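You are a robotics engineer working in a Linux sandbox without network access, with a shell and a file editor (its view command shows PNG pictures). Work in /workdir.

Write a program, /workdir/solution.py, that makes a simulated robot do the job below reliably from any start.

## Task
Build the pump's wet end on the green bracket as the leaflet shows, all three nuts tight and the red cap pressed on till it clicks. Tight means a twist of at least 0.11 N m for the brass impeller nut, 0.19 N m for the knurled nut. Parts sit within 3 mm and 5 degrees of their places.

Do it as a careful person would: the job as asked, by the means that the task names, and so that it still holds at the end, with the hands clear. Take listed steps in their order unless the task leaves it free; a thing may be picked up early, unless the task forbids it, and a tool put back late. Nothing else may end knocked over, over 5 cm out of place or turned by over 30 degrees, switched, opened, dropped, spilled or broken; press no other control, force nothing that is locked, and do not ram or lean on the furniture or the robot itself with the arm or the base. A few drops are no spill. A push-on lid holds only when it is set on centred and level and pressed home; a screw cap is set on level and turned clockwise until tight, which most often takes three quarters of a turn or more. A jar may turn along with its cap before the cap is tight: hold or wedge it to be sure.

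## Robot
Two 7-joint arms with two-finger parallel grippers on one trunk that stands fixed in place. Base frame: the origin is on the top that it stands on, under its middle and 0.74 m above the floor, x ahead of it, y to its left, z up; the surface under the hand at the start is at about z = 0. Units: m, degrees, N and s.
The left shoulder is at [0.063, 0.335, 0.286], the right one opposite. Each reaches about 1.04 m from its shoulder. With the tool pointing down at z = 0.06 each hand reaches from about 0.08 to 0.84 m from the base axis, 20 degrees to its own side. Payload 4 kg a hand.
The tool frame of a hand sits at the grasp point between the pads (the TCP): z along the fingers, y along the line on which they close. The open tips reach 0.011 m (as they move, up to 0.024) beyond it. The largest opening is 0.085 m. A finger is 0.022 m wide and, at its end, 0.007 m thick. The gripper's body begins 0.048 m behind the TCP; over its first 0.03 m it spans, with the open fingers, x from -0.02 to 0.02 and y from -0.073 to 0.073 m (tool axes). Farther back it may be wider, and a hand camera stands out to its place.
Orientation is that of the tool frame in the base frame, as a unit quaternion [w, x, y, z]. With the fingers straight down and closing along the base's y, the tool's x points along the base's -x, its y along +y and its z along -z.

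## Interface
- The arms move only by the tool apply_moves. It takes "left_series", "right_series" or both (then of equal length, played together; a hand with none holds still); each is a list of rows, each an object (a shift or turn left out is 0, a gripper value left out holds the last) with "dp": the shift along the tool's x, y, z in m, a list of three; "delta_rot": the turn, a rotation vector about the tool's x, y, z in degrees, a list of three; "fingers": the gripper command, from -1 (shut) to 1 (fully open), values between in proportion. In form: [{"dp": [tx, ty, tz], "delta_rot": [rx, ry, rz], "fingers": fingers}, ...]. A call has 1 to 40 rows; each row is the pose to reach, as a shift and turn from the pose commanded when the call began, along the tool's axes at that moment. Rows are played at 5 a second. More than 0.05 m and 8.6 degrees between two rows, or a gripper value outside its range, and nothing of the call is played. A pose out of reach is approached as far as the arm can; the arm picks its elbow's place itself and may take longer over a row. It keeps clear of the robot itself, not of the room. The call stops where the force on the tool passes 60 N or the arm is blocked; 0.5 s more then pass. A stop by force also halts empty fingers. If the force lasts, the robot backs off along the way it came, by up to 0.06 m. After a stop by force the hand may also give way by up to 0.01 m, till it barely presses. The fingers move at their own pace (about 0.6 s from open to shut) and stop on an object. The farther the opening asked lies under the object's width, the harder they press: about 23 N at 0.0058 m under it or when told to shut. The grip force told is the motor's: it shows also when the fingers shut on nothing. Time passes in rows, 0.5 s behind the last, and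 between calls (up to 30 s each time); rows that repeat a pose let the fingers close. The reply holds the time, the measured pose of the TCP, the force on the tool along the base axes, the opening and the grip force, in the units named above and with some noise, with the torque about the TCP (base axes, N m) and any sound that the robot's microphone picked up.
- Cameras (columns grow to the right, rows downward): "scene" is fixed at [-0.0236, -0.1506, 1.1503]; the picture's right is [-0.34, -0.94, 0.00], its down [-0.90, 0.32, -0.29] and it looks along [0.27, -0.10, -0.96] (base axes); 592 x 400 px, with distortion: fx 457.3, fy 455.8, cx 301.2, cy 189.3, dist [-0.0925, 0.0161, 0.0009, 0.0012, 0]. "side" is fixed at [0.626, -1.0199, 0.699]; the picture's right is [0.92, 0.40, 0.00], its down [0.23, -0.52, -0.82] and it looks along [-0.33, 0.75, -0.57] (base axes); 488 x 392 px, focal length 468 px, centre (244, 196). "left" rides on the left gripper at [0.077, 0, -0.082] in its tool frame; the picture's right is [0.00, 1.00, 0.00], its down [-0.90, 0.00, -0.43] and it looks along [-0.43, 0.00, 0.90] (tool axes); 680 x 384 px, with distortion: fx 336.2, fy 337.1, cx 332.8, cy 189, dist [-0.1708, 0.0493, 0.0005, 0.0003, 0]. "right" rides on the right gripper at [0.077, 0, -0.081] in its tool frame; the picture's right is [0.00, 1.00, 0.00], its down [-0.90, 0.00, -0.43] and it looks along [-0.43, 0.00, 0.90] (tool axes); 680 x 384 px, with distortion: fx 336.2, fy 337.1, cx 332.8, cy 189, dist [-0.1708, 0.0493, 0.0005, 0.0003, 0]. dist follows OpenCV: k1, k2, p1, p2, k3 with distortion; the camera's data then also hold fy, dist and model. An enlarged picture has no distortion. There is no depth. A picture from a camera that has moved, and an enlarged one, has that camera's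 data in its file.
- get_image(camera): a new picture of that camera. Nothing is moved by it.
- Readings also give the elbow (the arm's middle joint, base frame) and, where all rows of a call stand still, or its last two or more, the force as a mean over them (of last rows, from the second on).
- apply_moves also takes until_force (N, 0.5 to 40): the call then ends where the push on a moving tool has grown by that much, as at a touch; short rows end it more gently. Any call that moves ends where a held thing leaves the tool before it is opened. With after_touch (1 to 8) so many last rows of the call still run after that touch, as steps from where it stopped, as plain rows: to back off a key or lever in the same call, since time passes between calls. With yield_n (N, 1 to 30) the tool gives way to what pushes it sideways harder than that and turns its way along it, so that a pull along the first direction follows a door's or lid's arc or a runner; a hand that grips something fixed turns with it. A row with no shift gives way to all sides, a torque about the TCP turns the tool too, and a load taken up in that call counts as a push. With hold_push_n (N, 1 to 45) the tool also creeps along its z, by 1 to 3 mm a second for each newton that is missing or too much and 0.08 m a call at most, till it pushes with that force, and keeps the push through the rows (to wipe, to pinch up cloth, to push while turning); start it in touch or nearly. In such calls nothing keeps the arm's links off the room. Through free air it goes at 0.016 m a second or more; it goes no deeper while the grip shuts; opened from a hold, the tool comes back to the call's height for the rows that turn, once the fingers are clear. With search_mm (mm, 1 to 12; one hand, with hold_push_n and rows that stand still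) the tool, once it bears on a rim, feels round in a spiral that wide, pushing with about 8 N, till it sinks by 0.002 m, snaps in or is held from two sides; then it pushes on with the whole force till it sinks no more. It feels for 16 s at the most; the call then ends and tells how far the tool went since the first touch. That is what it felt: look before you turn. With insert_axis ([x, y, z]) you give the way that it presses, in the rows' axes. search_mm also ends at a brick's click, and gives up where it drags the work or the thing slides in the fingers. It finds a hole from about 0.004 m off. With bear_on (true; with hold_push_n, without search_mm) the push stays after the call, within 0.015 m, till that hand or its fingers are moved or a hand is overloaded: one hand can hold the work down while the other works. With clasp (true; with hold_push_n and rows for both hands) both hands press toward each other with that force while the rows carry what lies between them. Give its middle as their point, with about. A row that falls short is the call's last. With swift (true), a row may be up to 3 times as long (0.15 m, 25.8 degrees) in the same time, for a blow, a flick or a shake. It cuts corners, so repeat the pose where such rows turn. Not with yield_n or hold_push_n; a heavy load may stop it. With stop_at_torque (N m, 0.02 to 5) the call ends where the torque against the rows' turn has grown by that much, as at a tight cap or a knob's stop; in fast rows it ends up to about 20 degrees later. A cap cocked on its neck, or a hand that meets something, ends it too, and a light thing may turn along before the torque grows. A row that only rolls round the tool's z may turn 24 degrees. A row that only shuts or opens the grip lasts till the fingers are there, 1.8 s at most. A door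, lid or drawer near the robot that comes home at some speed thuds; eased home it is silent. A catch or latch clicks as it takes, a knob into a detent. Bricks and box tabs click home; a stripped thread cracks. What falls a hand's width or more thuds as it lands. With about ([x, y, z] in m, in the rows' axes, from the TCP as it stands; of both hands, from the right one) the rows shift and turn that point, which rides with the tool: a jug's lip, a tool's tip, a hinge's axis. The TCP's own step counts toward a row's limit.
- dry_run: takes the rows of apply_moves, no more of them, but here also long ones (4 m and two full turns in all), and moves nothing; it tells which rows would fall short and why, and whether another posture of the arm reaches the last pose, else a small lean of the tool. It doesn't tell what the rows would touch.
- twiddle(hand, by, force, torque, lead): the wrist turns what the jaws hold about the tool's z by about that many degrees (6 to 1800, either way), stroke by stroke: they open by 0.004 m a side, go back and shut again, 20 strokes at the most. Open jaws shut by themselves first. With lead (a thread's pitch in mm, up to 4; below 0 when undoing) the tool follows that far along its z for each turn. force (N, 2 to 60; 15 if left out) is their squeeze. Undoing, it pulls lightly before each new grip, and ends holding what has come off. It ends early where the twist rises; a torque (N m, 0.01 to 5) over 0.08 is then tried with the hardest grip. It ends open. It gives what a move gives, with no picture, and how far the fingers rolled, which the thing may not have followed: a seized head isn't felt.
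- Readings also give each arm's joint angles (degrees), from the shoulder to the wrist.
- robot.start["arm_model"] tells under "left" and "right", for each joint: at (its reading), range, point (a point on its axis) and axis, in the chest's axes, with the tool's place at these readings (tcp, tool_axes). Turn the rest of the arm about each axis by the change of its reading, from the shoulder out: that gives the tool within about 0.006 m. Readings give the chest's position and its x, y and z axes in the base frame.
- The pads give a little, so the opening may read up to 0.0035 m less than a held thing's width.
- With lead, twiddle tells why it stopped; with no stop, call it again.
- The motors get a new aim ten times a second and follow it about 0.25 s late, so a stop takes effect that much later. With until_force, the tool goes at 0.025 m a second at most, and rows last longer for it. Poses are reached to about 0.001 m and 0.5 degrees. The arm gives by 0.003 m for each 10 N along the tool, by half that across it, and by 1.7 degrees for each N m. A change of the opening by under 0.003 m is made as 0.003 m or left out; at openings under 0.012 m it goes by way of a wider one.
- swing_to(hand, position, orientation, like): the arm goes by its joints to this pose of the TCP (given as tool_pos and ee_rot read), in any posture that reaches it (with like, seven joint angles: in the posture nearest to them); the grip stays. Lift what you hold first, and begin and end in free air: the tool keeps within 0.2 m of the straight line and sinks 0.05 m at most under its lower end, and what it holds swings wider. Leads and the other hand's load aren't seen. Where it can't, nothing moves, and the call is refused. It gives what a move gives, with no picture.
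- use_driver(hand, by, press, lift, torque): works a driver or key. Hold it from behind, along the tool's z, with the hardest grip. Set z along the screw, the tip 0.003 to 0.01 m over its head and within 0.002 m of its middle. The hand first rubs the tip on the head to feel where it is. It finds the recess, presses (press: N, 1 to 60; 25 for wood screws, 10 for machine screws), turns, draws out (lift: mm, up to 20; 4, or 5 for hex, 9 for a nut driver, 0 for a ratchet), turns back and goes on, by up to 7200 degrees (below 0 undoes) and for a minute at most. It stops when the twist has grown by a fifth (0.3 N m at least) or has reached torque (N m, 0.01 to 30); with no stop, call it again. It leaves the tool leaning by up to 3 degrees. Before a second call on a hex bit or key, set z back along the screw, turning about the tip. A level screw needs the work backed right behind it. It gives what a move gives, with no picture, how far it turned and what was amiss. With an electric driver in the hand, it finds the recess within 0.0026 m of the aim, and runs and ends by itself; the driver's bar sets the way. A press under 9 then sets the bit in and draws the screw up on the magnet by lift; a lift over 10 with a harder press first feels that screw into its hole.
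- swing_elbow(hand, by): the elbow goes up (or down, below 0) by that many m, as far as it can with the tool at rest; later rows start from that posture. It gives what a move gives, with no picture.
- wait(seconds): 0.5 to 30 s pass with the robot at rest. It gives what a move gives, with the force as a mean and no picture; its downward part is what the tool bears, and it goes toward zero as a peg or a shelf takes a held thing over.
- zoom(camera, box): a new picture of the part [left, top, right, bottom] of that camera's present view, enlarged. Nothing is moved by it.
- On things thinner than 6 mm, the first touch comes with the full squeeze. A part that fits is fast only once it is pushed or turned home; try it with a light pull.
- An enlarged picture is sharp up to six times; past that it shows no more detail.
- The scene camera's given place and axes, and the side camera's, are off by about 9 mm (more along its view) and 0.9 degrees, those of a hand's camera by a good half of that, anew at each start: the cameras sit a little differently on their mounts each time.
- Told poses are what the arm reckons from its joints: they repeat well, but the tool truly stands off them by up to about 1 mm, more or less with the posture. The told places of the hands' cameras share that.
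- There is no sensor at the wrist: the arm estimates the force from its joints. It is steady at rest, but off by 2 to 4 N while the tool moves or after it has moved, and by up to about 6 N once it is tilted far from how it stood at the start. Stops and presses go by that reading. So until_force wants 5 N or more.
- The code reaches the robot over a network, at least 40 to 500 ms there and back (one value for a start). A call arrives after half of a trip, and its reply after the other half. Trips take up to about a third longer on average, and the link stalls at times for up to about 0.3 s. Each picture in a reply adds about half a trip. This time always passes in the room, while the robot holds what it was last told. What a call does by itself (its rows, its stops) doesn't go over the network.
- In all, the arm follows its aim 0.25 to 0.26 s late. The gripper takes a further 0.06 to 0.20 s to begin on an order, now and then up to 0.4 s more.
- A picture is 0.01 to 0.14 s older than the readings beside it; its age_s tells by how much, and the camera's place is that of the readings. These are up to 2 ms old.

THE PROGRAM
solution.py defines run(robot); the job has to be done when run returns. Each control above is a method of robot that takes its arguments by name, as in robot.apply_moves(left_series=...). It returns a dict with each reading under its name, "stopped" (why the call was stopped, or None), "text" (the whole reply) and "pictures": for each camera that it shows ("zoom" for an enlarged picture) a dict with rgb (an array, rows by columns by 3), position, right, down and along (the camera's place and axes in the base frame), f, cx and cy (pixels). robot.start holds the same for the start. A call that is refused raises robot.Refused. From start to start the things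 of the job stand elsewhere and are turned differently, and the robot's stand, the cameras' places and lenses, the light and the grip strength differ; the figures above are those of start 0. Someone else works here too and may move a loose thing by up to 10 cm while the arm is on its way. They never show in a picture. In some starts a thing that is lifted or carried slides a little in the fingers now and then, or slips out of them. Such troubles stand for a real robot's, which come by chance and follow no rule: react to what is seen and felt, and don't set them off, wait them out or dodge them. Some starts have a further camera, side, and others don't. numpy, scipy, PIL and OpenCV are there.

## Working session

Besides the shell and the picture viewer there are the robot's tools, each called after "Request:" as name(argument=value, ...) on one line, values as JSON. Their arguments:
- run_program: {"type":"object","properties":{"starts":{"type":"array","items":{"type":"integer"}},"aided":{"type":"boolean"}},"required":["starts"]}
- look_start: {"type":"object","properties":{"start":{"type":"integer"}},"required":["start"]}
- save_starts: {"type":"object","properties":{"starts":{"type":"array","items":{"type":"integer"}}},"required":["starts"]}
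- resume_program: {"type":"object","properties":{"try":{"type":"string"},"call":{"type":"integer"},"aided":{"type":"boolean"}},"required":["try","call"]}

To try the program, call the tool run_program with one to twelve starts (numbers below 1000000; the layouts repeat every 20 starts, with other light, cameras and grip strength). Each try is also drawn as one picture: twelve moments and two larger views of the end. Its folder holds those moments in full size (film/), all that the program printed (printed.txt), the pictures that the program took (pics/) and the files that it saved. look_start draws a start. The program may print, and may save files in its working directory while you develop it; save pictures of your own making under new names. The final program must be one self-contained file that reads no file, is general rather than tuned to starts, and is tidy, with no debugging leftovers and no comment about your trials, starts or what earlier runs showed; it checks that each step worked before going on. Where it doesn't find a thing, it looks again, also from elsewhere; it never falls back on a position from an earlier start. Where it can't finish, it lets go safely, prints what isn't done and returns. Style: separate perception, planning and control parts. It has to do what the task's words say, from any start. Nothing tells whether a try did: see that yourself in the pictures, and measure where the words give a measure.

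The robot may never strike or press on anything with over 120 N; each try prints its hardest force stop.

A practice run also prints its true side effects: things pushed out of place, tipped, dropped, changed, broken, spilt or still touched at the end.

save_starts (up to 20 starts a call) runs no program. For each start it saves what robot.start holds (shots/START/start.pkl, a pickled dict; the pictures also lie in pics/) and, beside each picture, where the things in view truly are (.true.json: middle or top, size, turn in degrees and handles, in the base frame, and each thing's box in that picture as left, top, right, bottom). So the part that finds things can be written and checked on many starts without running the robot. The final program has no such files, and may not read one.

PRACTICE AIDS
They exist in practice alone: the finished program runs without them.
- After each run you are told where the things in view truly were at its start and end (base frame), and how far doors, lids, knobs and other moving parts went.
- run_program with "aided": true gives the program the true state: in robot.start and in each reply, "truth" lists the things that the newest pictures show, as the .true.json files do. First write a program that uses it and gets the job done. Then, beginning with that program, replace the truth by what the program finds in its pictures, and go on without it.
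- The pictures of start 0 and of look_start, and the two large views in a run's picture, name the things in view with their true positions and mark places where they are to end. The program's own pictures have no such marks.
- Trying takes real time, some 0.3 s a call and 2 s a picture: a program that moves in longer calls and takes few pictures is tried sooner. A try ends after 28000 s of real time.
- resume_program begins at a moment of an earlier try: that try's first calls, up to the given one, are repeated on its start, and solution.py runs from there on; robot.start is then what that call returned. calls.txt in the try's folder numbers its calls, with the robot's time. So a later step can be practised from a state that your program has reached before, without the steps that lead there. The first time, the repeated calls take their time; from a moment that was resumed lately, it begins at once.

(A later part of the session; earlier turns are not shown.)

```bash
cd /workdir; cat src/d_finding.py
```

```text
# ======================================================================================
# Perception: finding the bracket, the parts and the furniture
# ======================================================================================

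@dataclass(eq=False)
class Thing:
    kind: Kind
    pose: Pose
    score: float = 1.0
    doubted: bool = False  # whether tries to take it have come to nothing

    @property
    def is_sure(self):
        return self.score >= 0.42 and not self.doubted


def has_colour(colours, name):
    """Which of the RGB values pass for the named colour, whatever the light."""
    r, g, b = np.moveaxis(np.asarray(colours, float) + 2, -1, 0)
    high, low = np.maximum(np.maximum(r, g), b), np.minimum(np.minimum(r, g), b)
    return {"green": lambda: (g > 1.13 * r) & (g > 0.95 * b) & (b > r),
            "red": lambda: (r > 1.35 * g) & (r > 1.35 * b) & (g < 1.3 * b),
            "brass": lambda: (r > 1.35 * b) & (g > 1.2 * b) & (r > 0.98 * g),
            "plain": lambda: high < 1.6 * low}[name]()


def colour_share(view, kind, pose):
    colours = view.colours(pose.out(ring_points(*kind.face)))
    return float(has_colour(colours, kind.colour).mean()) if len(colours) >= 6 else 0.0


class TopView:
    """A picture laid out on a level plane, in which level circles are round and can be searched for."""
    HEIGHT = 16 * MM

    def __init__(self, view, spread=1.15):
        self.view, self.eye = view, view.camera.p
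        far = spread * self.eye[2]
        ground = np.r_[self.eye[:2], self.HEIGHT] + shift_grid(far, far / 40)
        ground = ground[view.lens.holds(view.pixels(ground))]
        self.empty = len(ground) < 4
        if self.empty:
            return
        self.step = max(0.7 * MM, 0.9 / view.scale(ground.mean(0)))
        self.origin = ground[:, :2].min(0) - far / 40
        xs, ys = (np.arange(a, b, self.step) for a, b in zip(self.origin, ground[:, :2].max(0) + far / 40))
        pixels = view.pixels(np.stack(np.meshgrid(xs, ys, [self.HEIGHT]), -1)[:, :, 0])
        shown = cv2.erode(view.shows(pixels).astype(np.uint8), np.ones((3, 3), np.uint8))
        self.field = edge_field(sample(view.tone(0.8), pixels), 3.5) * shown[..., None]

    def ring_scores(self, radius, height):
        """For each cell, how well a circle over it, at that height, is borne out."""
        grow = (self.eye[2] - self.HEIGHT) / (self.eye[2] - height)
        cells = radius * grow / self.step
        y, x = np.mgrid[-int(cells) - 2:int(cells) + 3, -int(cells) - 2:int(cells) + 3]
        band, angle = np.clip(1.2 - np.abs(np.hypot(x, y) - cells), 0, 1), 2 * np.arctan2(y, x)
        scores = sum(cv2.filter2D(self.field[..., i], -1, band * wave / band.sum(), borderType=cv2.BORDER_CONSTANT)
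                     for i, wave in enumerate((np.cos(angle), np.sin(angle))))
        shift = (self.eye[:2] - self.origin) / self.step * (1 - grow)
        return cv2.warpAffine(scores, np.c_[np.eye(2) * grow, shift], scores.shape[::-1],
                              flags=cv2.INTER_LINEAR | cv2.WARP_INVERSE_MAP)

    def peaks(self, kind, scores, least, apart):
        """Parts at the cells that score best within so many cells round them, best first."""
        rows, columns = np.nonzero((scores > least) & (scores >= cv2.dilate(scores, np.ones((int(apart) * 2 + 1,) * 2, np.uint8))))
        things = [Thing(kind, Pose([*(self.origin + self.step * np.array([c, r])), 0]), float(scores[r, c]))
                  for r, c in zip(rows, columns)]
        return sorted(things, key=lambda thing: -thing.score)

    def candidates(self, kind, least, most=5):
        """Where a part of this kind may stand, going by its circles and its colour."""
        if self.empty:
            return []
        scores = np.mean([self.ring_scores(*ring) for ring in kind.rings], axis=0)
        things = self.peaks(kind, scores, least, kind.rings[0][0] / self.step)[:40]
        return [thing for thing in things if colour_share(self.view, kind, thing.pose) > 0.5][:most]

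    def lumps(self, kind, most=8):
        """Where a part of this kind may lie in any way, going by edges of all directions that crowd together."""
        if self.empty:
            return []
        size = min(kind.radius, 0.03) / self.step
        field = self.field * np.linalg.norm(self.field, axis=-1, keepdims=True)
        crowd, drift = (cv2.GaussianBlur(image, (0, 0), 0.8 * size) for image in (np.linalg.norm(field, axis=-1), field))
        return self.peaks(kind, (crowd - 0.8 * np.linalg.norm(drift, axis=-1)) * size / 15, 0.15, size)[:most]


def fit_standing(views, kind, near, span=3 * MM):
    """The part, standing within span of a pose, as the pictures show it. If it lies on its side, it points about as the pose does."""
    grain, pose = max(0.4 * MM, span / 12, 0.7 / views[0].scale(near.p)), near
    if kind.lies:
        pose = best_of(views, kind.shape, pose, shift_grid(span, 1.5 * grain), np.arange(-45, 45, 7.5), 1.5 * grain)
        pose = best_of(views, kind.shape, pose, shift_grid(5 * MM, grain / 2), np.arange(-4, 5, 2), grain / 2)
    else:
        pose = best_of(views, kind.shape, pose, shift_grid(span, grain), grain=grain)
        if kind.period:
            turns = np.arange(0, kind.period, min(4.0, kind.period / 6))
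            pose = best_of(views, kind.shape, pose, shift_grid(3 * grain, grain), turns, grain)
    pose = refine(views, kind.shape, pose, [2, 2, 0.7, 0, 0, 4 if kind.period else 0])
    return Thing(kind, pose, match_score(views, kind.shape, pose))


LOOK_ALIKES = ((CERAMIC, SPRING, KNURLED_NUT), (CHAMBER, DIFFUSER))


def has_dark_foot(view, kind, pose):
    """Whether a seal in this pose is darker round its foot than round its top or, seen end on, darker than the bench."""
    eye = pose.into(view.camera.p)
    if length(eye[:2]) > 0.36 * abs(eye[2]):
        flank = np.array([direction(heading(eye) + by) * kind.radius + UP * z for by in range(-60, 61, 6) for z in metres(1, 2, 3)])
        foot, other, rank = flank, flank + UP * (kind.height - 4 * MM), 85
    else:
        foot, other, rank = ring_points(9.5 * MM, 0), ring_points(1.5 * kind.radius, kind.height), 50
    foot, other = (view.colours(pose.out(points)) for points in (foot, other))
    return bool(foot.size and other.size and np.percentile(foot, rank) < 0.75 * np.percentile(other, rank))


def shows_mark(view, thing):
    """Whether the view shows the part's mark; None if it has none in sight."""
    kind = thing.kind
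    if kind is not kind.part and kind.part.dark_foot:
        return has_dark_foot(view, kind.part, thing.pose @ kind.attitude)
    if kind.mark and len(view.edges(kind.mark, thing.pose)[0]) > 0.6 * len(kind.mark.points):
        return match_score([view], kind.mark, thing.pose) > (0.12 if kind.lies else 0.25)
    return None


def is_borne_out(view, thing, least_if_faint=0.28):
    """Whether the view shows the part's edges, and its mark if that is in sight."""
    return (thing.is_sure or thing.kind.faint and thing.score > least_if_faint) and shows_mark(view, thing) is not False


def recognise(view, guesses, span, possible):
    """Which of the possible kinds stands where the guesses say, be it one that they name or one that looks like it; or None."""
    places = {guess.kind.part: guess.pose for guess in guesses[::-1]}
    for guess, family in product(guesses, LOOK_ALIKES):
        if guess.kind.part in family:
            places = {**dict.fromkeys(family, guess.pose), **places}
    fits = [fit_standing([view], kind, places[kind.part].nudged([0, 0, 0, 0, 0, by]), span)
            for kind in possible if kind.part in places for by in (range(0, 360, 90) if kind.lies else (0,))]
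    fits = [fit for fit in fits if is_borne_out(view, fit)]
    return max(fits, key=lambda fit: fit.score + fit.kind.mark_worth * bool(shows_mark(view, fit)), default=None)


def fit_bracket(view, near):
    """The bracket near a place, or None. The brass outlet tells its front from its back."""
    grain = max(1.5 * MM, 1 / view.scale(near.p))
    pose = best_of([view], BRACKET.shape, near, shift_grid(2 * grain, grain), np.arange(0, 180, 2.0), 2 * grain)
    pose = refine([view], BRACKET.shape, pose, [5, 5, 10, 1, 1, 3], (4, 2, 1))
    pose = Pose.upright(pose.p * [1, 1, 0] + (view.camera.p - pose.p) * [1, 1, 0] * pose.p[2] / -view.camera.p[2], pose.yaw)
    outlet = box_points((-0.008, -0.056, 0.03), (0.008, -0.044, 0.03), 0.004)
    choices = [pose, pose.nudged([0, 0, 0, 0, 0, 180])]
    brass = [has_colour(view.colours(choice.out(outlet)), "brass").sum() / len(outlet) for choice in choices]
    if max(brass) < 0.25 + min(brass):
        return None
    pose = choices[int(np.argmax(brass))]
    fitted = refine([view], BRACKET.shape, pose, [5, 5, 10, 1, 1, 3], (2, 1))
    return Thing(BRACKET, pose, match_score([view], BRACKET.shape, fitted))


def find_bracket(views):
    """The bracket's pose as the best of these views shows it, or None."""
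    found = [fit_bracket(view, near.pose) for view in views for near in TopView(view).candidates(BRACKET, 0.2, 3)]
    found = [thing for thing in found if thing and thing.score > 0.35]
    return max(found, key=lambda thing: thing.score).pose if found else None


def fit_bracket_closely(view, shape, near, span):
    """The bracket within span of a pose, free to seem tilted and raised, as it does to a camera that sits askew."""
    ray = near.out(UP * 0.03) - view.camera.p
    fits = []
    for depth in (0, 0.012, -0.012, 0.024, -0.024):
        pose = near.shifted(ray / length(ray) * depth)
        pose = best_of([view], shape, pose, shift_grid(span, 2 * MM), np.arange(-4, 5, 2), 2.5 * MM)
        pose = refine([view], shape, pose, [4, 4, 8, 1.5, 1.5, 2], (3, 2, 1.2, 0.6, 0.4))
        fits.append(Thing(BRACKET, pose, match_score([view], shape, pose)))
        if fits[-1].score > 0.68:
            break
    return max(fits, key=lambda fit: fit.score)


def refit_bracket(view, shape, known):
    """The bracket's pose that puts the tip of its shaft where this view has it."""
    pose = refine([view], shape, known, [1, 1, 0.5, 0.2, 0.2, 0.3])
    if match_score([view], shape, pose) < 0.35:
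        return known
    return Pose.upright(pose.out(UP * SHAFT_TOP) * [1, 1, 0], pose.yaw)


def fit_held(view, thing):
    """A part in the fingers as the view shows it, given the pose in the tool frame from which it may have slid."""
    kind, before = thing.kind, view.tool @ thing.pose
    in_place = best_of([view], kind.shape, before, shift_grid(1.6 * MM, 0.4 * MM))
    slides = shift_grid(6 * MM, 0.5 * MM, view.tool.R.T[::2]) + view.tool.R[:, 2] * 3 * MM
    pads = view.tool.out([0, 0, tip_reach(kind.grip_width) - 4 * MM])
    fits = []
    for swing in (None, 0, -5, 5, -11, 11):
        swivel = turn(view.tool.R[:, 1] * (swing or 0))
        swung = Pose(pads + swivel @ (before.p - pads), swivel @ before.R)
        pose = in_place if swing is None else best_of([view], kind.shape, swung, slides)
        pose = refine([view], kind.shape, pose, [2, 2, 1, 2, 2, 3 if kind.period else 0])
        fits.append(Thing(kind, view.tool.inverse() @ pose, match_score([view], kind.shape, pose)))
    return max(fits, key=lambda fit: fit.score + 0.08 * (fit is fits[0]))


def fit_seated(view, kind, seat, others):
    """A part at or above its seat as the view shows it; others are the things round it."""
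    shape = kind.shape.among([(other.kind.shape, seat.inverse() @ other.pose) for other in others])
    heights = np.arange(-4, max(20, (SHAFT_TOP - seat.p[2]) / MM), 0.5)[:, None] * MM * UP
    turns = np.arange(0, kind.period, kind.period / 12) if kind in NUTS else (0.0,)
    pose = best_of([view], shape, seat, heights, turns, MM)
    pose = refine([view], shape, pose, [0.4, 0.4, 2, 1, 1, 3 if kind.period else 0])
    return Thing(kind, pose, match_score([view], shape, pose))


def fit_leaflet(views, near, span, turns):
    """The leaflet near a pose, by its outline, which is brighter inside than outside; with a score from 0 to 1."""
    half, slope = np.array([LEAFLET_SIZE[0] / 2, 0, 0]), LEAFLET_RISE / length(LEAFLET_RISE)
    rim, inward = [], []
    for share in np.linspace(0.03, 0.97, 20):
        foot, middle = LEAFLET_FOOT + half * (2 * share - 1), LEAFLET_FOOT + LEAFLET_RISE * share
        rim += [foot, foot + LEAFLET_RISE, middle - half, middle + half]
        inward += [slope, -slope, [1, 0, 0], [-1, 0, 0]]
    rim, inward = np.array(rim), np.array(inward) * 0.005
    step = max(0.003, span / 30)
    shifts, best, best_score = shift_grid(span, step, near.R.T[:2]), near, -1.0
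    shifts = shifts[np.abs(shifts @ near.R[:, 1]) <= max(span / 2, 0.03)]
    greys = [view.tone().mean(-1) for view in views]
    for angle in turns:
        pose, total, count = near.nudged([0, 0, 0, 0, 0, angle]), 0.0, 0.0
        for view, grey in zip(views, greys):
            inside, outside = (view.pixels(pose.out(rim + sign * inward) + shifts[:, None]) for sign in (1, -1))
            shown = view.shows(inside) & view.shows(outside)
            total = total + (np.tanh((sample(grey, inside) - sample(grey, outside)) / 30) * shown).sum(1)
            count = count + shown.sum(1)
        scores = total / np.maximum(count, len(rim) / 2)
        if scores.max() > best_score:
            best, best_score = pose.shifted(shifts[scores.argmax()]), float(scores.max())
    return best, best_score


def free_of_cartons(views, leaflet, sign, known):
    """How far along the wall, to one side of the leaflet, the views show no carton, going on from where that is known."""
    while known < 0.7:
        patch = leaflet.out(box_points((sign * known, -0.03, 0.01), (sign * (known + 0.04), 0.05, 0.02), 0.008))
        sights = [colours for view in views for colours in [view.colours(patch)] if len(colours) == len(patch)]
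        if not sights or any(has_colour(colours, "brass").mean() > 0.08 for colours in sights):
            break
        known += 0.01
    return known


def solve_mount(sightings, bracket):
    """How a hand's camera truly sits, and where that hand finds the bracket.

    Each sighting is the camera's told pose and the bracket's pose in the camera's frame.
    """
    marks = box_points((-0.05, -0.04, 0.02), (0.05, 0.04, 0.12))

    def unpack(x):
        return Pose().nudged(x[:6]), bracket.nudged([*x[6:9], 0, 0, x[9]])

    def misses(x):
        mount, place = unpack(x)
        gaps = [((told @ mount @ seen).out(marks) - place.out(marks)).ravel() / MM for told, seen in sightings]
        return np.concatenate(gaps + [x[:3] / [10, 10, 20], x[3:6] / 1.5, [place.p[2] / (0.5 * MM)]])

    answer = least_squares(misses, np.zeros(10))
    return *unpack(answer.x), float(np.sqrt(np.mean(answer.fun ** 2))) * MM
```

```bash
cd /workdir; cat src/e_planning.py
```

```text
# ======================================================================================
# Planning: reach, clearance, routes, grasps and lookouts
# ======================================================================================

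HOVER = 0.055          # how far over its grasp a hand stops to look
LEAN_UNDER = -35       # how far a hand can lean at the bench with its camera under it
LEANS_OVER = (46, 35)  # and with its camera over it, as far as there is room
TOIL_OF_ONE_TURN = 125  # of standing up a part that lies on its side, in the units of a grasp's cost
LEAST_SLACK = -4       # how far an arm may leave its comfortable range to reach a part
HOME_HEIGHT = 0.42
PARKING_HEIGHT = 0.5
ARM_SPACING = 0.19     # the least distance between the middle lines of the two arms


class Arm:
    """An arm's joints, and its reach as reckoned with the elbow straight up."""

    def __init__(self, start, side):
        model = start["arm_model"][side]
        chest = Pose(start["chest position"], nearest_rotation(np.transpose(start["chest axes"])))
        joints = chest.out(model["point"])
        self.joints = list(zip(joints, model["axis"] @ chest.R.T, model["at"]))
        self.tool = chest @ Pose(model["tcp"], nearest_rotation(np.transpose(model["tool_axes"])))
        self.shoulder = np.r_[joints[0, :2], joints[1, 2]]
        self.upper, self.fore = length(joints[3] - joints[1]), length(joints[5] - joints[3])
        self.wrist_to_tcp = length(self.tool.p - joints[5])
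        self.sense, self.limits = np.sign(model["axis"][0][2]), np.array(model["range"])
        self.wall_gap = None                   # tells how far points are from the wall
        self.neighbour = np.full((1, 3), 9.0)  # points along the other arm
        self.parking = None

    def links(self, angles):
        """For these joint angles: the tool's pose, a point on each joint's axis, and those axes."""
        frame, points, axes = Pose(), [], []
        for (point, axis, zero), angle in zip(self.joints, angles):
            points.append(frame.out(point))
            axes.append(frame.R @ axis)
            R = turn(axis * (angle - zero))
            frame = frame @ Pose(point - R @ point, R)
        return frame @ self.tool, np.array(points), np.array(axes)

    def elbow_path(self, angles, poses):
        """Where the elbow wanders as the robot takes the tool through these poses, with the least turning of its joints."""
        for pose in poses:
            free = np.ones(7, bool)
            for _ in range(3):
                tool, points, axes = self.links(angles)
                jacobian = np.vstack([np.cross(axes, tool.p - points).T, axes.T]) * free
                miss = np.r_[pose.p - tool.p, np.radians(rotvec_of(pose.R @ tool.R.T))]
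                wanted = angles + np.degrees(jacobian.T @ np.linalg.solve(jacobian @ jacobian.T + 1e-4 * np.eye(6), miss))
                angles = np.clip(wanted, *self.limits.T)
                free &= angles == wanted
            yield points[3]

    def posture(self, tool):
        """The seven joint angles for a pose of the tool, or None if it is too far away."""
        down = tool.R[:, 2]
        span = tool.p - down * self.wrist_to_tcp - self.shoulder
        a, b, d = self.upper, self.fore, length(span)
        if not abs(a - b) < d < a + b:
            return None
        azimuth = heading(span)
        elbow = 180 - np.degrees(np.arccos((a * a + b * b - d * d) / (2 * a * b)))
        shoulder = np.degrees(np.arccos(span[2] / d) - np.arccos((a * a + d * d - b * b) / (2 * a * d)))
        hinge = direction(azimuth + 90)
        forearm = turn(hinge * (shoulder + elbow)) @ UP
        twist = np.degrees(np.arctan2(down @ hinge, down @ np.cross(hinge, forearm)))
        wrist_hinge = turn(forearm * twist) @ hinge
        roll = np.degrees(np.arctan2(wrist_hinge @ tool.R[:, 0], -wrist_hinge @ tool.R[:, 1]))
        bend = np.degrees(np.arccos(np.clip(forearm @ down, -1, 1)))
        return np.array([self.sense * azimuth, shoulder, 0, elbow, -self.sense * twist, bend, self.sense * roll])

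    def elbow(self, angles):
        return self.shoulder + self.upper * turn(direction(self.sense * angles[0] + 90) * angles[1])[:, 2]

    def skeleton(self, elbow, tool):
        """Points along the arm and in its camera."""
        joints = np.array([self.shoulder, elbow, *tool.out([[0, 0, -self.wrist_to_tcp], [0, 0, 0], [0.07, 0, -0.14]])])
        share = np.array([0, 0.25, 0.5, 0.75])[:, None, None]
        return np.vstack([(joints[:3] + share * (joints[1:4] - joints[:3])).reshape(-1, 3), joints[3:]])

    def slack(self, tool, elbow_room=0.15):
        """By about how many degrees the arm stays inside a comfortable range, off the wall and off the other arm."""
        angles = self.posture(tool)
        if angles is None:
            return -90.0
        low, high = self.limits[:, 0] + [5, 5, 0, 20, 85, 125, 15], self.limits[:, 1] - [5, 5, 0, 3, 85, 5, 15]
        elbow = self.elbow(angles)
        room = min(3 * (self.wall_gap(elbow) - elbow_room), cdist(self.skeleton(elbow, tool), self.neighbour).min() - ARM_SPACING)
        return float(min(np.minimum(angles - low, high - angles).min(), np.degrees(room / self.upper)))

    def polar(self, tool):
        """A pose as radius and azimuth from the shoulder, height, yaw from that azimuth (0 to 360), and lean."""
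        span = tool.p - self.shoulder
        lean = np.degrees(np.arcsin(-tool.R[:, 2] @ direction(tool.yaw)))
        return np.array([length(span[:2]), heading(span), tool.p[2], (tool.yaw - heading(span)) % 360, lean])

    def from_polar(self, radius, azimuth, height, yaw, lean):
        return Pose.tool(self.shoulder * [1, 1, 0] + direction(azimuth) * radius + UP * height, azimuth + yaw, lean)


@lru_cache(maxsize=None)
def hand_points(opening_mm):
    """Points that fill the fingers, the gripper's body, the camera and the wrist, in the tool frame."""
    boxes = finger_boxes(opening_mm * MM)
    return np.vstack([box_points(*box, 6 * MM) for box in boxes[:2]] + [box_points(*box, 14 * MM) for box in boxes[2:]]
                     + [box_points(*box, 25 * MM) for box in HAND_BOXES])


class Room:
    """What stands on the bench."""

    def __init__(self, arms):
        self.bracket, self.leaflet = None, None
        self.cartons = {sign: CARTON_CORNER[0] for sign in (1, -1)}  # how far to each side of the leaflet there are none
        self.loose = []
        self.built = []
        self.upset = set()  # the kinds of which a part may have fallen over
        self.misses = []    # the grasps that came to nothing
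        self.robot = [*ROBOT_STAND, *((*arm.shoulder[:2], 0.06, 0.36) for arm in arms)]
        for arm in arms:
            arm.wall_gap = self.wall_gap

    def wall_gap(self, points):
        return LEAFLET_SIZE[1] / 2 - self.leaflet.into(points)[..., 1] if self.leaflet else np.ones(np.shape(points)[:-1])

    def known(self, kind=None):
        """The loose parts, of one kind or of any, about which there is no doubt."""
        return [thing for thing in self.loose if thing.is_sure and kind in (None, thing.kind.part)]

    def misses_at(self, thing):
        return [miss for miss in self.misses if length(miss.thing.pose.p - thing.pose.p) < 0.015]

    def unbuilt(self, kind):
        return sum(step.kind is kind for step in STEPS) - sum(thing.kind is kind for thing in self.built)

    def possible(self):
        """The kinds that can still be on the bench, in all the ways that they may lie there."""
        return [kind for kind in PARTS + TIPPED if self.unbuilt(kind.part) and (kind in PARTS or kind.part in self.upset)]

    def pillars(self, without=None):
        """The obstacles that count as upright cylinders, as rows of x, y, radius and top."""
        rows = list(self.robot)
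        for thing in [Thing(BRACKET, self.bracket)] + self.built + self.loose:
            if thing is not without:
                rows += [(*thing.pose.out([x, y, 0])[:2], r, thing.pose.p[2] + top) for x, y, r, top in thing.kind.pillars]
        return np.array(rows)

    def gaps(self, points, pillars):
        """For each point, the distance to the furniture and to these pillars."""
        x, y, radius, top = np.transpose(pillars)
        beside = np.hypot(points[:, :1] - x, points[:, 1:2] - y) - radius
        to_pillars = np.maximum(beside, points[:, 2:] - top).min(1, initial=0.15)
        to_plate = box_gaps(self.bracket.into(points), *PLATE)
        x, y, z = self.leaflet.into(points).T
        _, back, height = LEAFLET_RISE
        over_face = (z * back - (y - LEAFLET_FOOT[1]) * height) / length(LEAFLET_RISE)
        to_leaflet = np.max([np.abs(x) - LEAFLET_SIZE[0] / 2, LEAFLET_FOOT[1] - y, over_face, z - height], axis=0) - 5 * MM
        along_wall = np.minimum(self.cartons[1] - x, self.cartons[-1] + x)
        to_cartons = np.max([along_wall, CARTON_CORNER[1] - y, z - CARTON_CORNER[2]], axis=0)
        return np.min([to_pillars, box_gaps(points, *STAND_PLATE), to_plate, to_leaflet, to_cartons, self.wall_gap(points)], axis=0)

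    def clearance(self, points, without=None):
        """The least distance from these points to anything on the bench."""
        pillars = self.pillars(without)
        near = np.linalg.norm(pillars[:, :2] - points.mean(0)[:2], axis=1) - pillars[:, 2] < 0.35
        return float(self.gaps(points, pillars[near]).min())

    def free_cells(self, margin=0.0):
        """Places all over the bench, up to a margin from its edges, where a part can stand."""
        cells = self.leaflet.out(box_points((margin - 0.64, margin - 0.7, 0), (0.64 - margin, 0.06, 0), 0.04)[::2])
        return cells[self.gaps(cells + UP * 0.005, self.robot) > 0.005]

    def in_sight(self, eye, cells):
        """Which cells neither the furniture nor the robot's own stand hides from an eye."""
        rays = cells[:, None] + (eye - cells)[:, None] * np.linspace(0.04, 0.7, 10)[:, None]
        return (self.gaps(rays.reshape(-1, 3), self.robot).reshape(len(cells), -1) > 0).all(1)


def between(start, goal, share):
    return Pose(start.p + (goal.p - start.p) * share, start.R @ turn(rotvec_of(start.R.T @ goal.R) * share))


def straight(start, goal, step=0.04, angle=7.0):
    """Poses along the straight way from start to goal, no farther apart than a step and an angle."""
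    count = int(max(length(goal.p - start.p) / step, length(rotvec_of(start.R.T @ goal.R)) / angle)) + 1
    return [between(start, goal, i / count) for i in range(1, count + 1)]


def sweep(arm, corners):
    """Poses through corners given in the arm's polar terms."""
    poses = []
    for a, b in zip(corners, corners[1:]):
        dr, azimuth, dz, yaw, lean = b - a
        way = length([dr, np.radians(azimuth) * max(a[0], b[0]), dz])
        count = int(max(way / 0.04, np.hypot(azimuth + yaw, lean) / 7, abs(azimuth) / 7, abs(yaw) / 9)) + 1
        poses += [arm.from_polar(*(a + (b - a) * i / count)) for i in range(1, count + 1) if not np.allclose(a, b)]
    return poses or [arm.from_polar(*corners[-1])]


def low_ways(first, last):
    """Ways, in polar terms, that keep to the height of their start as long as they can and rise only near their end."""
    for share, turned, extra in product((0.8, 0.65, 0.5, 0.35, 0.2, 0), (last, first), (0, 0.025)):
        foot = np.r_[(first + (last - first) * share)[:2], first[2], turned[3:]]
        yield [first, foot, *(np.r_[end[:2], last[2] + extra, end[3:]] for end in (foot, last)), last]


def high_ways(first, last):
    """Ways, in polar terms, that go up, across and down again, the lowest first."""
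    ways = []
    for height in (0.12, 0.17, 0.22, 0.28, 0.36, 0.46):
        for inner, outer in ((0.3, 0.62), (0.42, 0.5), (0.27, 0.3), (0.55, 0.6)):
            over = [np.r_[np.clip(end[0], inner, outer), end[1], max(height, end[2]), end[3:]] for end in (first, last)]
            middle = (over[0] + over[1]) / 2
            ways += [over, [over[0], np.r_[middle[:3], over[0][3:]], np.r_[middle[:3], over[1][3:]], over[1]]]
    raised = [end + [0, 0, 0.06, 0, 0] for end in (first, last)]
    return [[first, *raised[:min(count, 1)], *way, *raised[1:count], last] for count in (0, 1, 2) for way in ways]


def winding_ways(first, last, is_clear):
    """A way, in polar terms, found by growing two random trees toward each other; or none."""
    random, stride, trees = np.random.default_rng(0), np.array([0.03, 4, 0.03, 9, 7]), ([[first]], [[last]])
    low = np.minimum(first, last).clip(None, [0.3, 180, 0.15, 180, 0]) - [0.15, 15, 0.03, 70, 25]
    high = np.maximum(first, last).clip([0.5, -180, 0.42, 180, 0]) + [0.12, 15, 0.08, 70, 25]

    def grow(tree, target):
        branch = min(tree, key=lambda branch: length((branch[-1] - target) / stride))
        steps = np.linspace(branch[-1], target, int(length((target - branch[-1]) / stride)) + 2)[1:]
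        for corner in takewhile(is_clear, steps):
            branch = branch + [corner]
            tree.append(branch)
        return branch

    for i in range(400):
        branch = grow(trees[i % 2], random.uniform(low, high))
        other = grow(trees[1 - i % 2], branch[-1])
        if np.allclose(branch[-1], other[-1]):
            yield (branch + other[::-1])[::-1 if i % 2 else 1]
            return


def plan_route(arm, room, start, goal, body, loaded):
    """A way from start to goal on which the body (points in the tool frame) keeps clear, or None. Loads are carried low."""
    ends = [(end.p, room.clearance(end.out(body)) - 2 * MM) for end in (start, goal)]
    least_slack = min(0, arm.slack(start), arm.slack(goal)) - 1

    def is_clear(pose):
        least_gap = min(0.025, *(gap + 0.12 * max(0, length(pose.p - end) - 0.03) for end, gap in ends))
        return arm.slack(pose) >= least_slack and room.clearance(pose.out(body)) >= least_gap

    first, last = arm.polar(start), arm.polar(goal)
    low = low_ways(first, last) if loaded and first[2] + 0.03 < last[2] < 0.25 else []
    winding = winding_ways(first, last, lambda corner: is_clear(arm.from_polar(*corner)))
    routes = (sweep(arm, corners)[:-1] + [goal] for corners in chain(low, [[first, last]], high_ways(first, last), winding))
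    return next((poses for poses in routes if all(map(is_clear, poses[::4])) and all(map(is_clear, poses))), None)


def eye_pose(mount, point, yaw, lean, distance):
    """The tool's pose from which its camera sees a point at that distance, a little over the picture's middle."""
    camera = Pose.tool([0, 0, 0], yaw, lean) @ mount
    return Pose.tool(point - camera.out([0, -0.1 * distance, distance]), yaw, lean)


def plan_eyes(arm, room, mount, point, yaw, lean, distance):
    """Clear poses in reach that see the point about as asked (yaw counts from the arm's azimuth), best first."""
    azimuth = heading(point - arm.shoulder)
    changes = sorted(product((0, -20, 20, -45, 45, -90, 90), (0, -10, 10, -20, 20, -35, 35), (0, -0.04, 0.05)),
                     key=lambda change: abs(change[0]) / 2 + abs(change[1]) + abs(change[2]) * 300)
    for by_yaw, by_lean, by_distance in changes:
        pose = eye_pose(mount, point, azimuth + yaw + by_yaw, lean + by_lean, distance + by_distance)
        if arm.slack(pose) > 3 and room.clearance(pose.out(hand_points(85))) > 0.03:
            yield pose


def plan_home(arm, room, yaw=180.0):
    """A pose high over the free bench, where the arm has room to change its posture."""
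    toward = heading(room.bracket.p - arm.shoulder)
    poses = [arm.from_polar(radius, toward + by, HOME_HEIGHT, np.clip(yaw, 30, 330), 0)
             for by, radius in product((0, -10, 10, -20, 20, -35, 35), (0.38, 0.42, 0.32))]
    return max(poses, key=lambda pose: min(room.clearance(pose.out(hand_points(85))), 0.1) + min(arm.slack(pose), 0))


def plan_parking(arm, room, other_arm):
    """The place to wait, far from the work and the other arm, to which the arm can swing straight from its home."""
    best, best_gap = plan_home(arm, room), 0.0
    home = arm.polar(best)
    for azimuth in range(-120, 121, 10):
        way = sweep(arm, [home, np.array([0.3, azimuth, PARKING_HEIGHT, 180, 0])])
        gap = length((way[-1].p - room.bracket.p)[:2]) + length((way[-1].p - other_arm.shoulder)[:2])
        if gap > best_gap and all(arm.slack(pose, 0.08) > 0 and room.clearance(pose.out(hand_points(85))) > 0.06 for pose in way):
            best, best_gap = way[-1], gap
    return best


def plan_lookout(hands, room, cells, worth, height):
    """The hand and the pose from which the most worth of the bench's cells is in sight; the first hand is preferred."""
    choices = []
    for hand, radius, azimuth, yaw, lean in product(hands, (0.32, 0.42, 0.52, 0.6), range(-105, 106, 15), (145, 180, 215), (0, 18)):
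        pose = hand.arm.from_polar(radius, azimuth, height, yaw, lean)
        if hand.arm.slack(pose) > 3:
            camera = pose @ hand.mount
            pixels = hand.lens.pixels(camera.into(cells))
            seen = hand.lens.holds(pixels, 25) & (pixels[:, 1] < 0.66 * hand.lens.size[1])
            seen &= np.linalg.norm(cells[:, :2] - camera.p[:2], axis=1) < 0.85 * camera.p[2]
            choices.append((worth * seen * (1 if hand is hands[0] else 0.6), hand, pose))
    best, best_worth = (None, None), 0.0
    for gain, hand, pose in sorted(choices, key=lambda choice: -choice[0].sum()):
        if gain.sum() > best_worth and room.clearance(pose.out(hand_points(85))) > 0.05:
            total = gain[gain > 0][room.in_sight((pose @ hand.mount).p, cells[gain > 0])].sum()
            if total > best_worth:
                best, best_worth = (hand, pose), total
    return best


@dataclass(frozen=True, eq=False)
class Grasp:
    thing: Thing
    side: str
    yaw: float
    lean: float
    cost: float = 0.0
    suits: bool = True  # whether the part can be fitted as it is held
    skew: float = 0.0   # how far the fingers are turned from its flats

    @property
    def opening(self):
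        return self.thing.kind.grip_width + 12 * MM

    @property
    def pose(self):
        """The pads' lowest corner ends at the part's grip level, and the part's middle lies between them."""
        kind, tool = self.thing.kind, Pose.tool([0, 0, 0], self.yaw, self.lean)
        low_side = -1 if self.lean > 0 else 1
        if not self.lean:
            inward = FINGER_WIDTH / 2
        else:
            inward = 20 * MM if abs(self.lean) == kind.lean else 9 * MM * np.tan(np.radians(45 - abs(self.lean)))
        corner = self.thing.pose.p - direction(self.yaw) * low_side * inward + UP * kind.grip_level
        return tool.shifted(corner - tool.out([low_side * FINGER_WIDTH / 2, 0, tip_reach(kind.grip_width)]))

    @property
    def hover(self):
        return self.pose.shifted(UP * HOVER)

    @property
    def part_in_hand(self):
        """The pose of the part in the tool frame."""
        return self.pose.inverse() @ self.thing.pose @ self.thing.kind.attitude

    def likeness(self, other):
        """What it adds to this grasp's cost that the other one has failed."""
        if other.side != self.side or length(other.thing.pose.p - self.thing.pose.p) > 0.015:
            return 0
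        return 3 + 7 * (other.lean == self.lean) + 15 * (abs(wrap(other.yaw - self.yaw)) < 40)

    def adjusted(self, thing):
        """The same grasp on the part as it has now been seen."""
        squared = thing.kind.flats or thing.kind.lies
        return replace(self, thing=thing, yaw=self.yaw + squared * wrap(thing.pose.yaw + self.skew - self.yaw, 60))


def suits_fitting(arm, room, kind, lean):
    """Whether an arm can fit a part that it holds with this lean."""
    if kind is not kind.part or abs(lean) != kind.lean:
        return False
    if not lean:
        return True
    seated = Thing(kind, room.bracket @ next(step.seat for step in STEPS if step.kind is kind))
    poses = [Grasp(seated, "", room.bracket.yaw + yaw, lean).pose for yaw in (90, 270)]
    return any(min(arm.slack(pose), arm.slack(pose.shifted(UP * 0.12))) > 6 for pose in poses)


def plan_righting(part):
    """For a part with this pose in the tool frame: the leans at which to set it down, best first, each with a price.

    It is stood upright, or nearly so, if the hand can lean that far; else it is laid on its side, or at worst on its head.
    """
    upright, choices = np.degrees(np.arctan2(part.R[0, 2], -part.R[2, 2])), []
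    for (tilt, price), most in product(((0, 0), (90, 70), (-90, 70), (180, 140)), LEANS_OVER):
        wanted = wrap(upright + tilt)
        lean = float(np.clip(wanted, LEAN_UNDER, most))
        choices.append((price + 2 * abs(wanted - lean), lean))
    return sorted(set(choices))[:3]


def plan_grasps(arms, room, thing, most_toil=np.inf):
    """The ways to take a part. They cost the toil that is left before it can be fitted, and any lack of room."""
    kind, misses = thing.kind, room.misses_at(thing)
    turns = range(0, 360, 180 if kind.lies else 20 if kind.flats else 15)
    leans = (0, 12, -12, 20, -20, 30, -30, 40) if kind is kind.part else (0, -12, -20, -28, LEAN_UNDER, 20, *LEANS_OVER)
    for (side, arm), lean in product(arms.items(), leans):
        suits = suits_fitting(arm, room, kind, lean)
        for by in turns:
            skew = kind.flats * wrap(by, 60)
            grasp = Grasp(thing, side, thing.pose.yaw + by, lean, suits=suits and not skew, skew=skew)
            toil = 0 if grasp.suits else 60 + abs(lean) / 2 + abs(skew) + 2 * plan_righting(grasp.part_in_hand)[0][0]
            slack = min(arm.slack(grasp.pose), arm.slack(grasp.hover)) if toil <= most_toil else -np.inf
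            if slack < LEAST_SLACK:
                continue
            points = grasp.pose.out(hand_points(round(grasp.opening / MM)))
            gap = min(room.clearance(points + UP * HOVER * share, thing) for share in (0, 0.5, 1))
            if gap > 0:
                doubt = sum(10 + grasp.likeness(miss) for miss in misses)
                strain = 2 * max(0, 8 - slack) + 20 * max(0, -slack) + 0.06 * abs(arm.polar(grasp.pose)[3] - 180)
                yield replace(grasp, cost=toil + doubt + strain + 500 * MM / (gap + 4 * MM))


def plan_set_downs(arms, side, room, held, body, lean):
    """Poses of the tool at this lean that set the held part down where it can well be taken again, best first."""
    arm, height = arms[side], -Pose.tool([0, 0, 0], 0, lean).out(body)[:, 2].min()
    cells = room.free_cells(0.1)
    free = room.gaps(cells + UP * 3 * MM, room.pillars()) - held.kind.radius
    costs = 1 / np.clip(free, 0.01, 0.08) + 25 * np.linalg.norm(cells - room.bracket.p, axis=1)
    for i in np.argsort(costs):
        span = (cells[i] - arm.shoulder)[:2]
        for yaw in sorted(range(45, 316, 15), key=lambda yaw: abs(yaw - 180)) if free[i] > 0.025 and 0.3 < length(span) < 0.66 else ():
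            tool = Pose.tool([0, 0, 0], heading(span) + yaw, lean)
            pose = tool.shifted(cells[i] - tool.out(held.pose.p)).at_height(height)
            if min(arm.slack(pose), arm.slack(pose.shifted(UP * HOVER))) > 5 and room.clearance(pose.out(body)) > 0.018:
                thing = at_rest(held.kind, pose @ held.pose)
                toil = 0 if thing.kind in PARTS else TOIL_OF_ONE_TURN * (1 if thing.kind.lies else 2.2)
                if any(grasp.cost < toil + 45 for grasp in plan_grasps(arms, room, thing, toil)):
                    yield pose
                elif thing.kind.lies:
                    continue
                break


def at_rest(kind, pose):
    """What becomes of a part that is let go in this pose, just over the bench."""
    rest = min([kind] + [other for other in TIPPED if other.part is kind], key=lambda other: abs(other.attitude.tilt - pose.tilt))
    return Thing(rest, Pose.upright(pose.out(UP * rest.waist) * [1, 1, 0], pose.yaw if rest is kind else heading(pose.R[:, 2])))


def tool_over(held, seat, yaw):
    """The tool's pose, at about that yaw, that holds a part upright on a seat and turned to fit it."""
    tool = Pose.tool([0, 0, 0], yaw)
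    part = tool @ held.pose
    if part.tilt > 1.5 and held.kind not in NUTS:
        hinge = np.cross(part.R[:, 2], UP)
        tool = Pose(R=turn(hinge / length(hinge) * part.tilt)) @ tool
    if held.kind in (IMPELLER, COVER):
        tool = Pose(R=turn(UP * wrap(seat.yaw - (tool @ held.pose).yaw, held.kind.period))) @ tool
    return tool.shifted(seat.p - (tool @ held.pose).p)


def plan_fitting_yaw(arm, held, seat, bracket):
    """The tool's yaw for fitting a part, clear of the studs and with the wrist near its middle.

    An upright hand closes across the line of the studs; one that leans has to lean square to that line.
    """
    middle = 260 if held.kind in NUTS else 180

    def cost(yaw):
        pose = tool_over(held, seat.at_height(0.15), yaw)
        across = 0 if held.kind in (COVER, CAP, *NUTS) else abs(wrap(pose.yaw - bracket.yaw, 180))
        slack = min(arm.slack(pose), arm.slack(tool_over(held, seat, yaw)))
        return max(across, 10) + 0.25 * abs(arm.polar(pose)[3] - middle) + 20 * max(0, 8 - slack)
    return min(bracket.yaw + (np.array([90, 270]) if held.kind.lean else np.arange(0, 360, 10)), key=cost)
```

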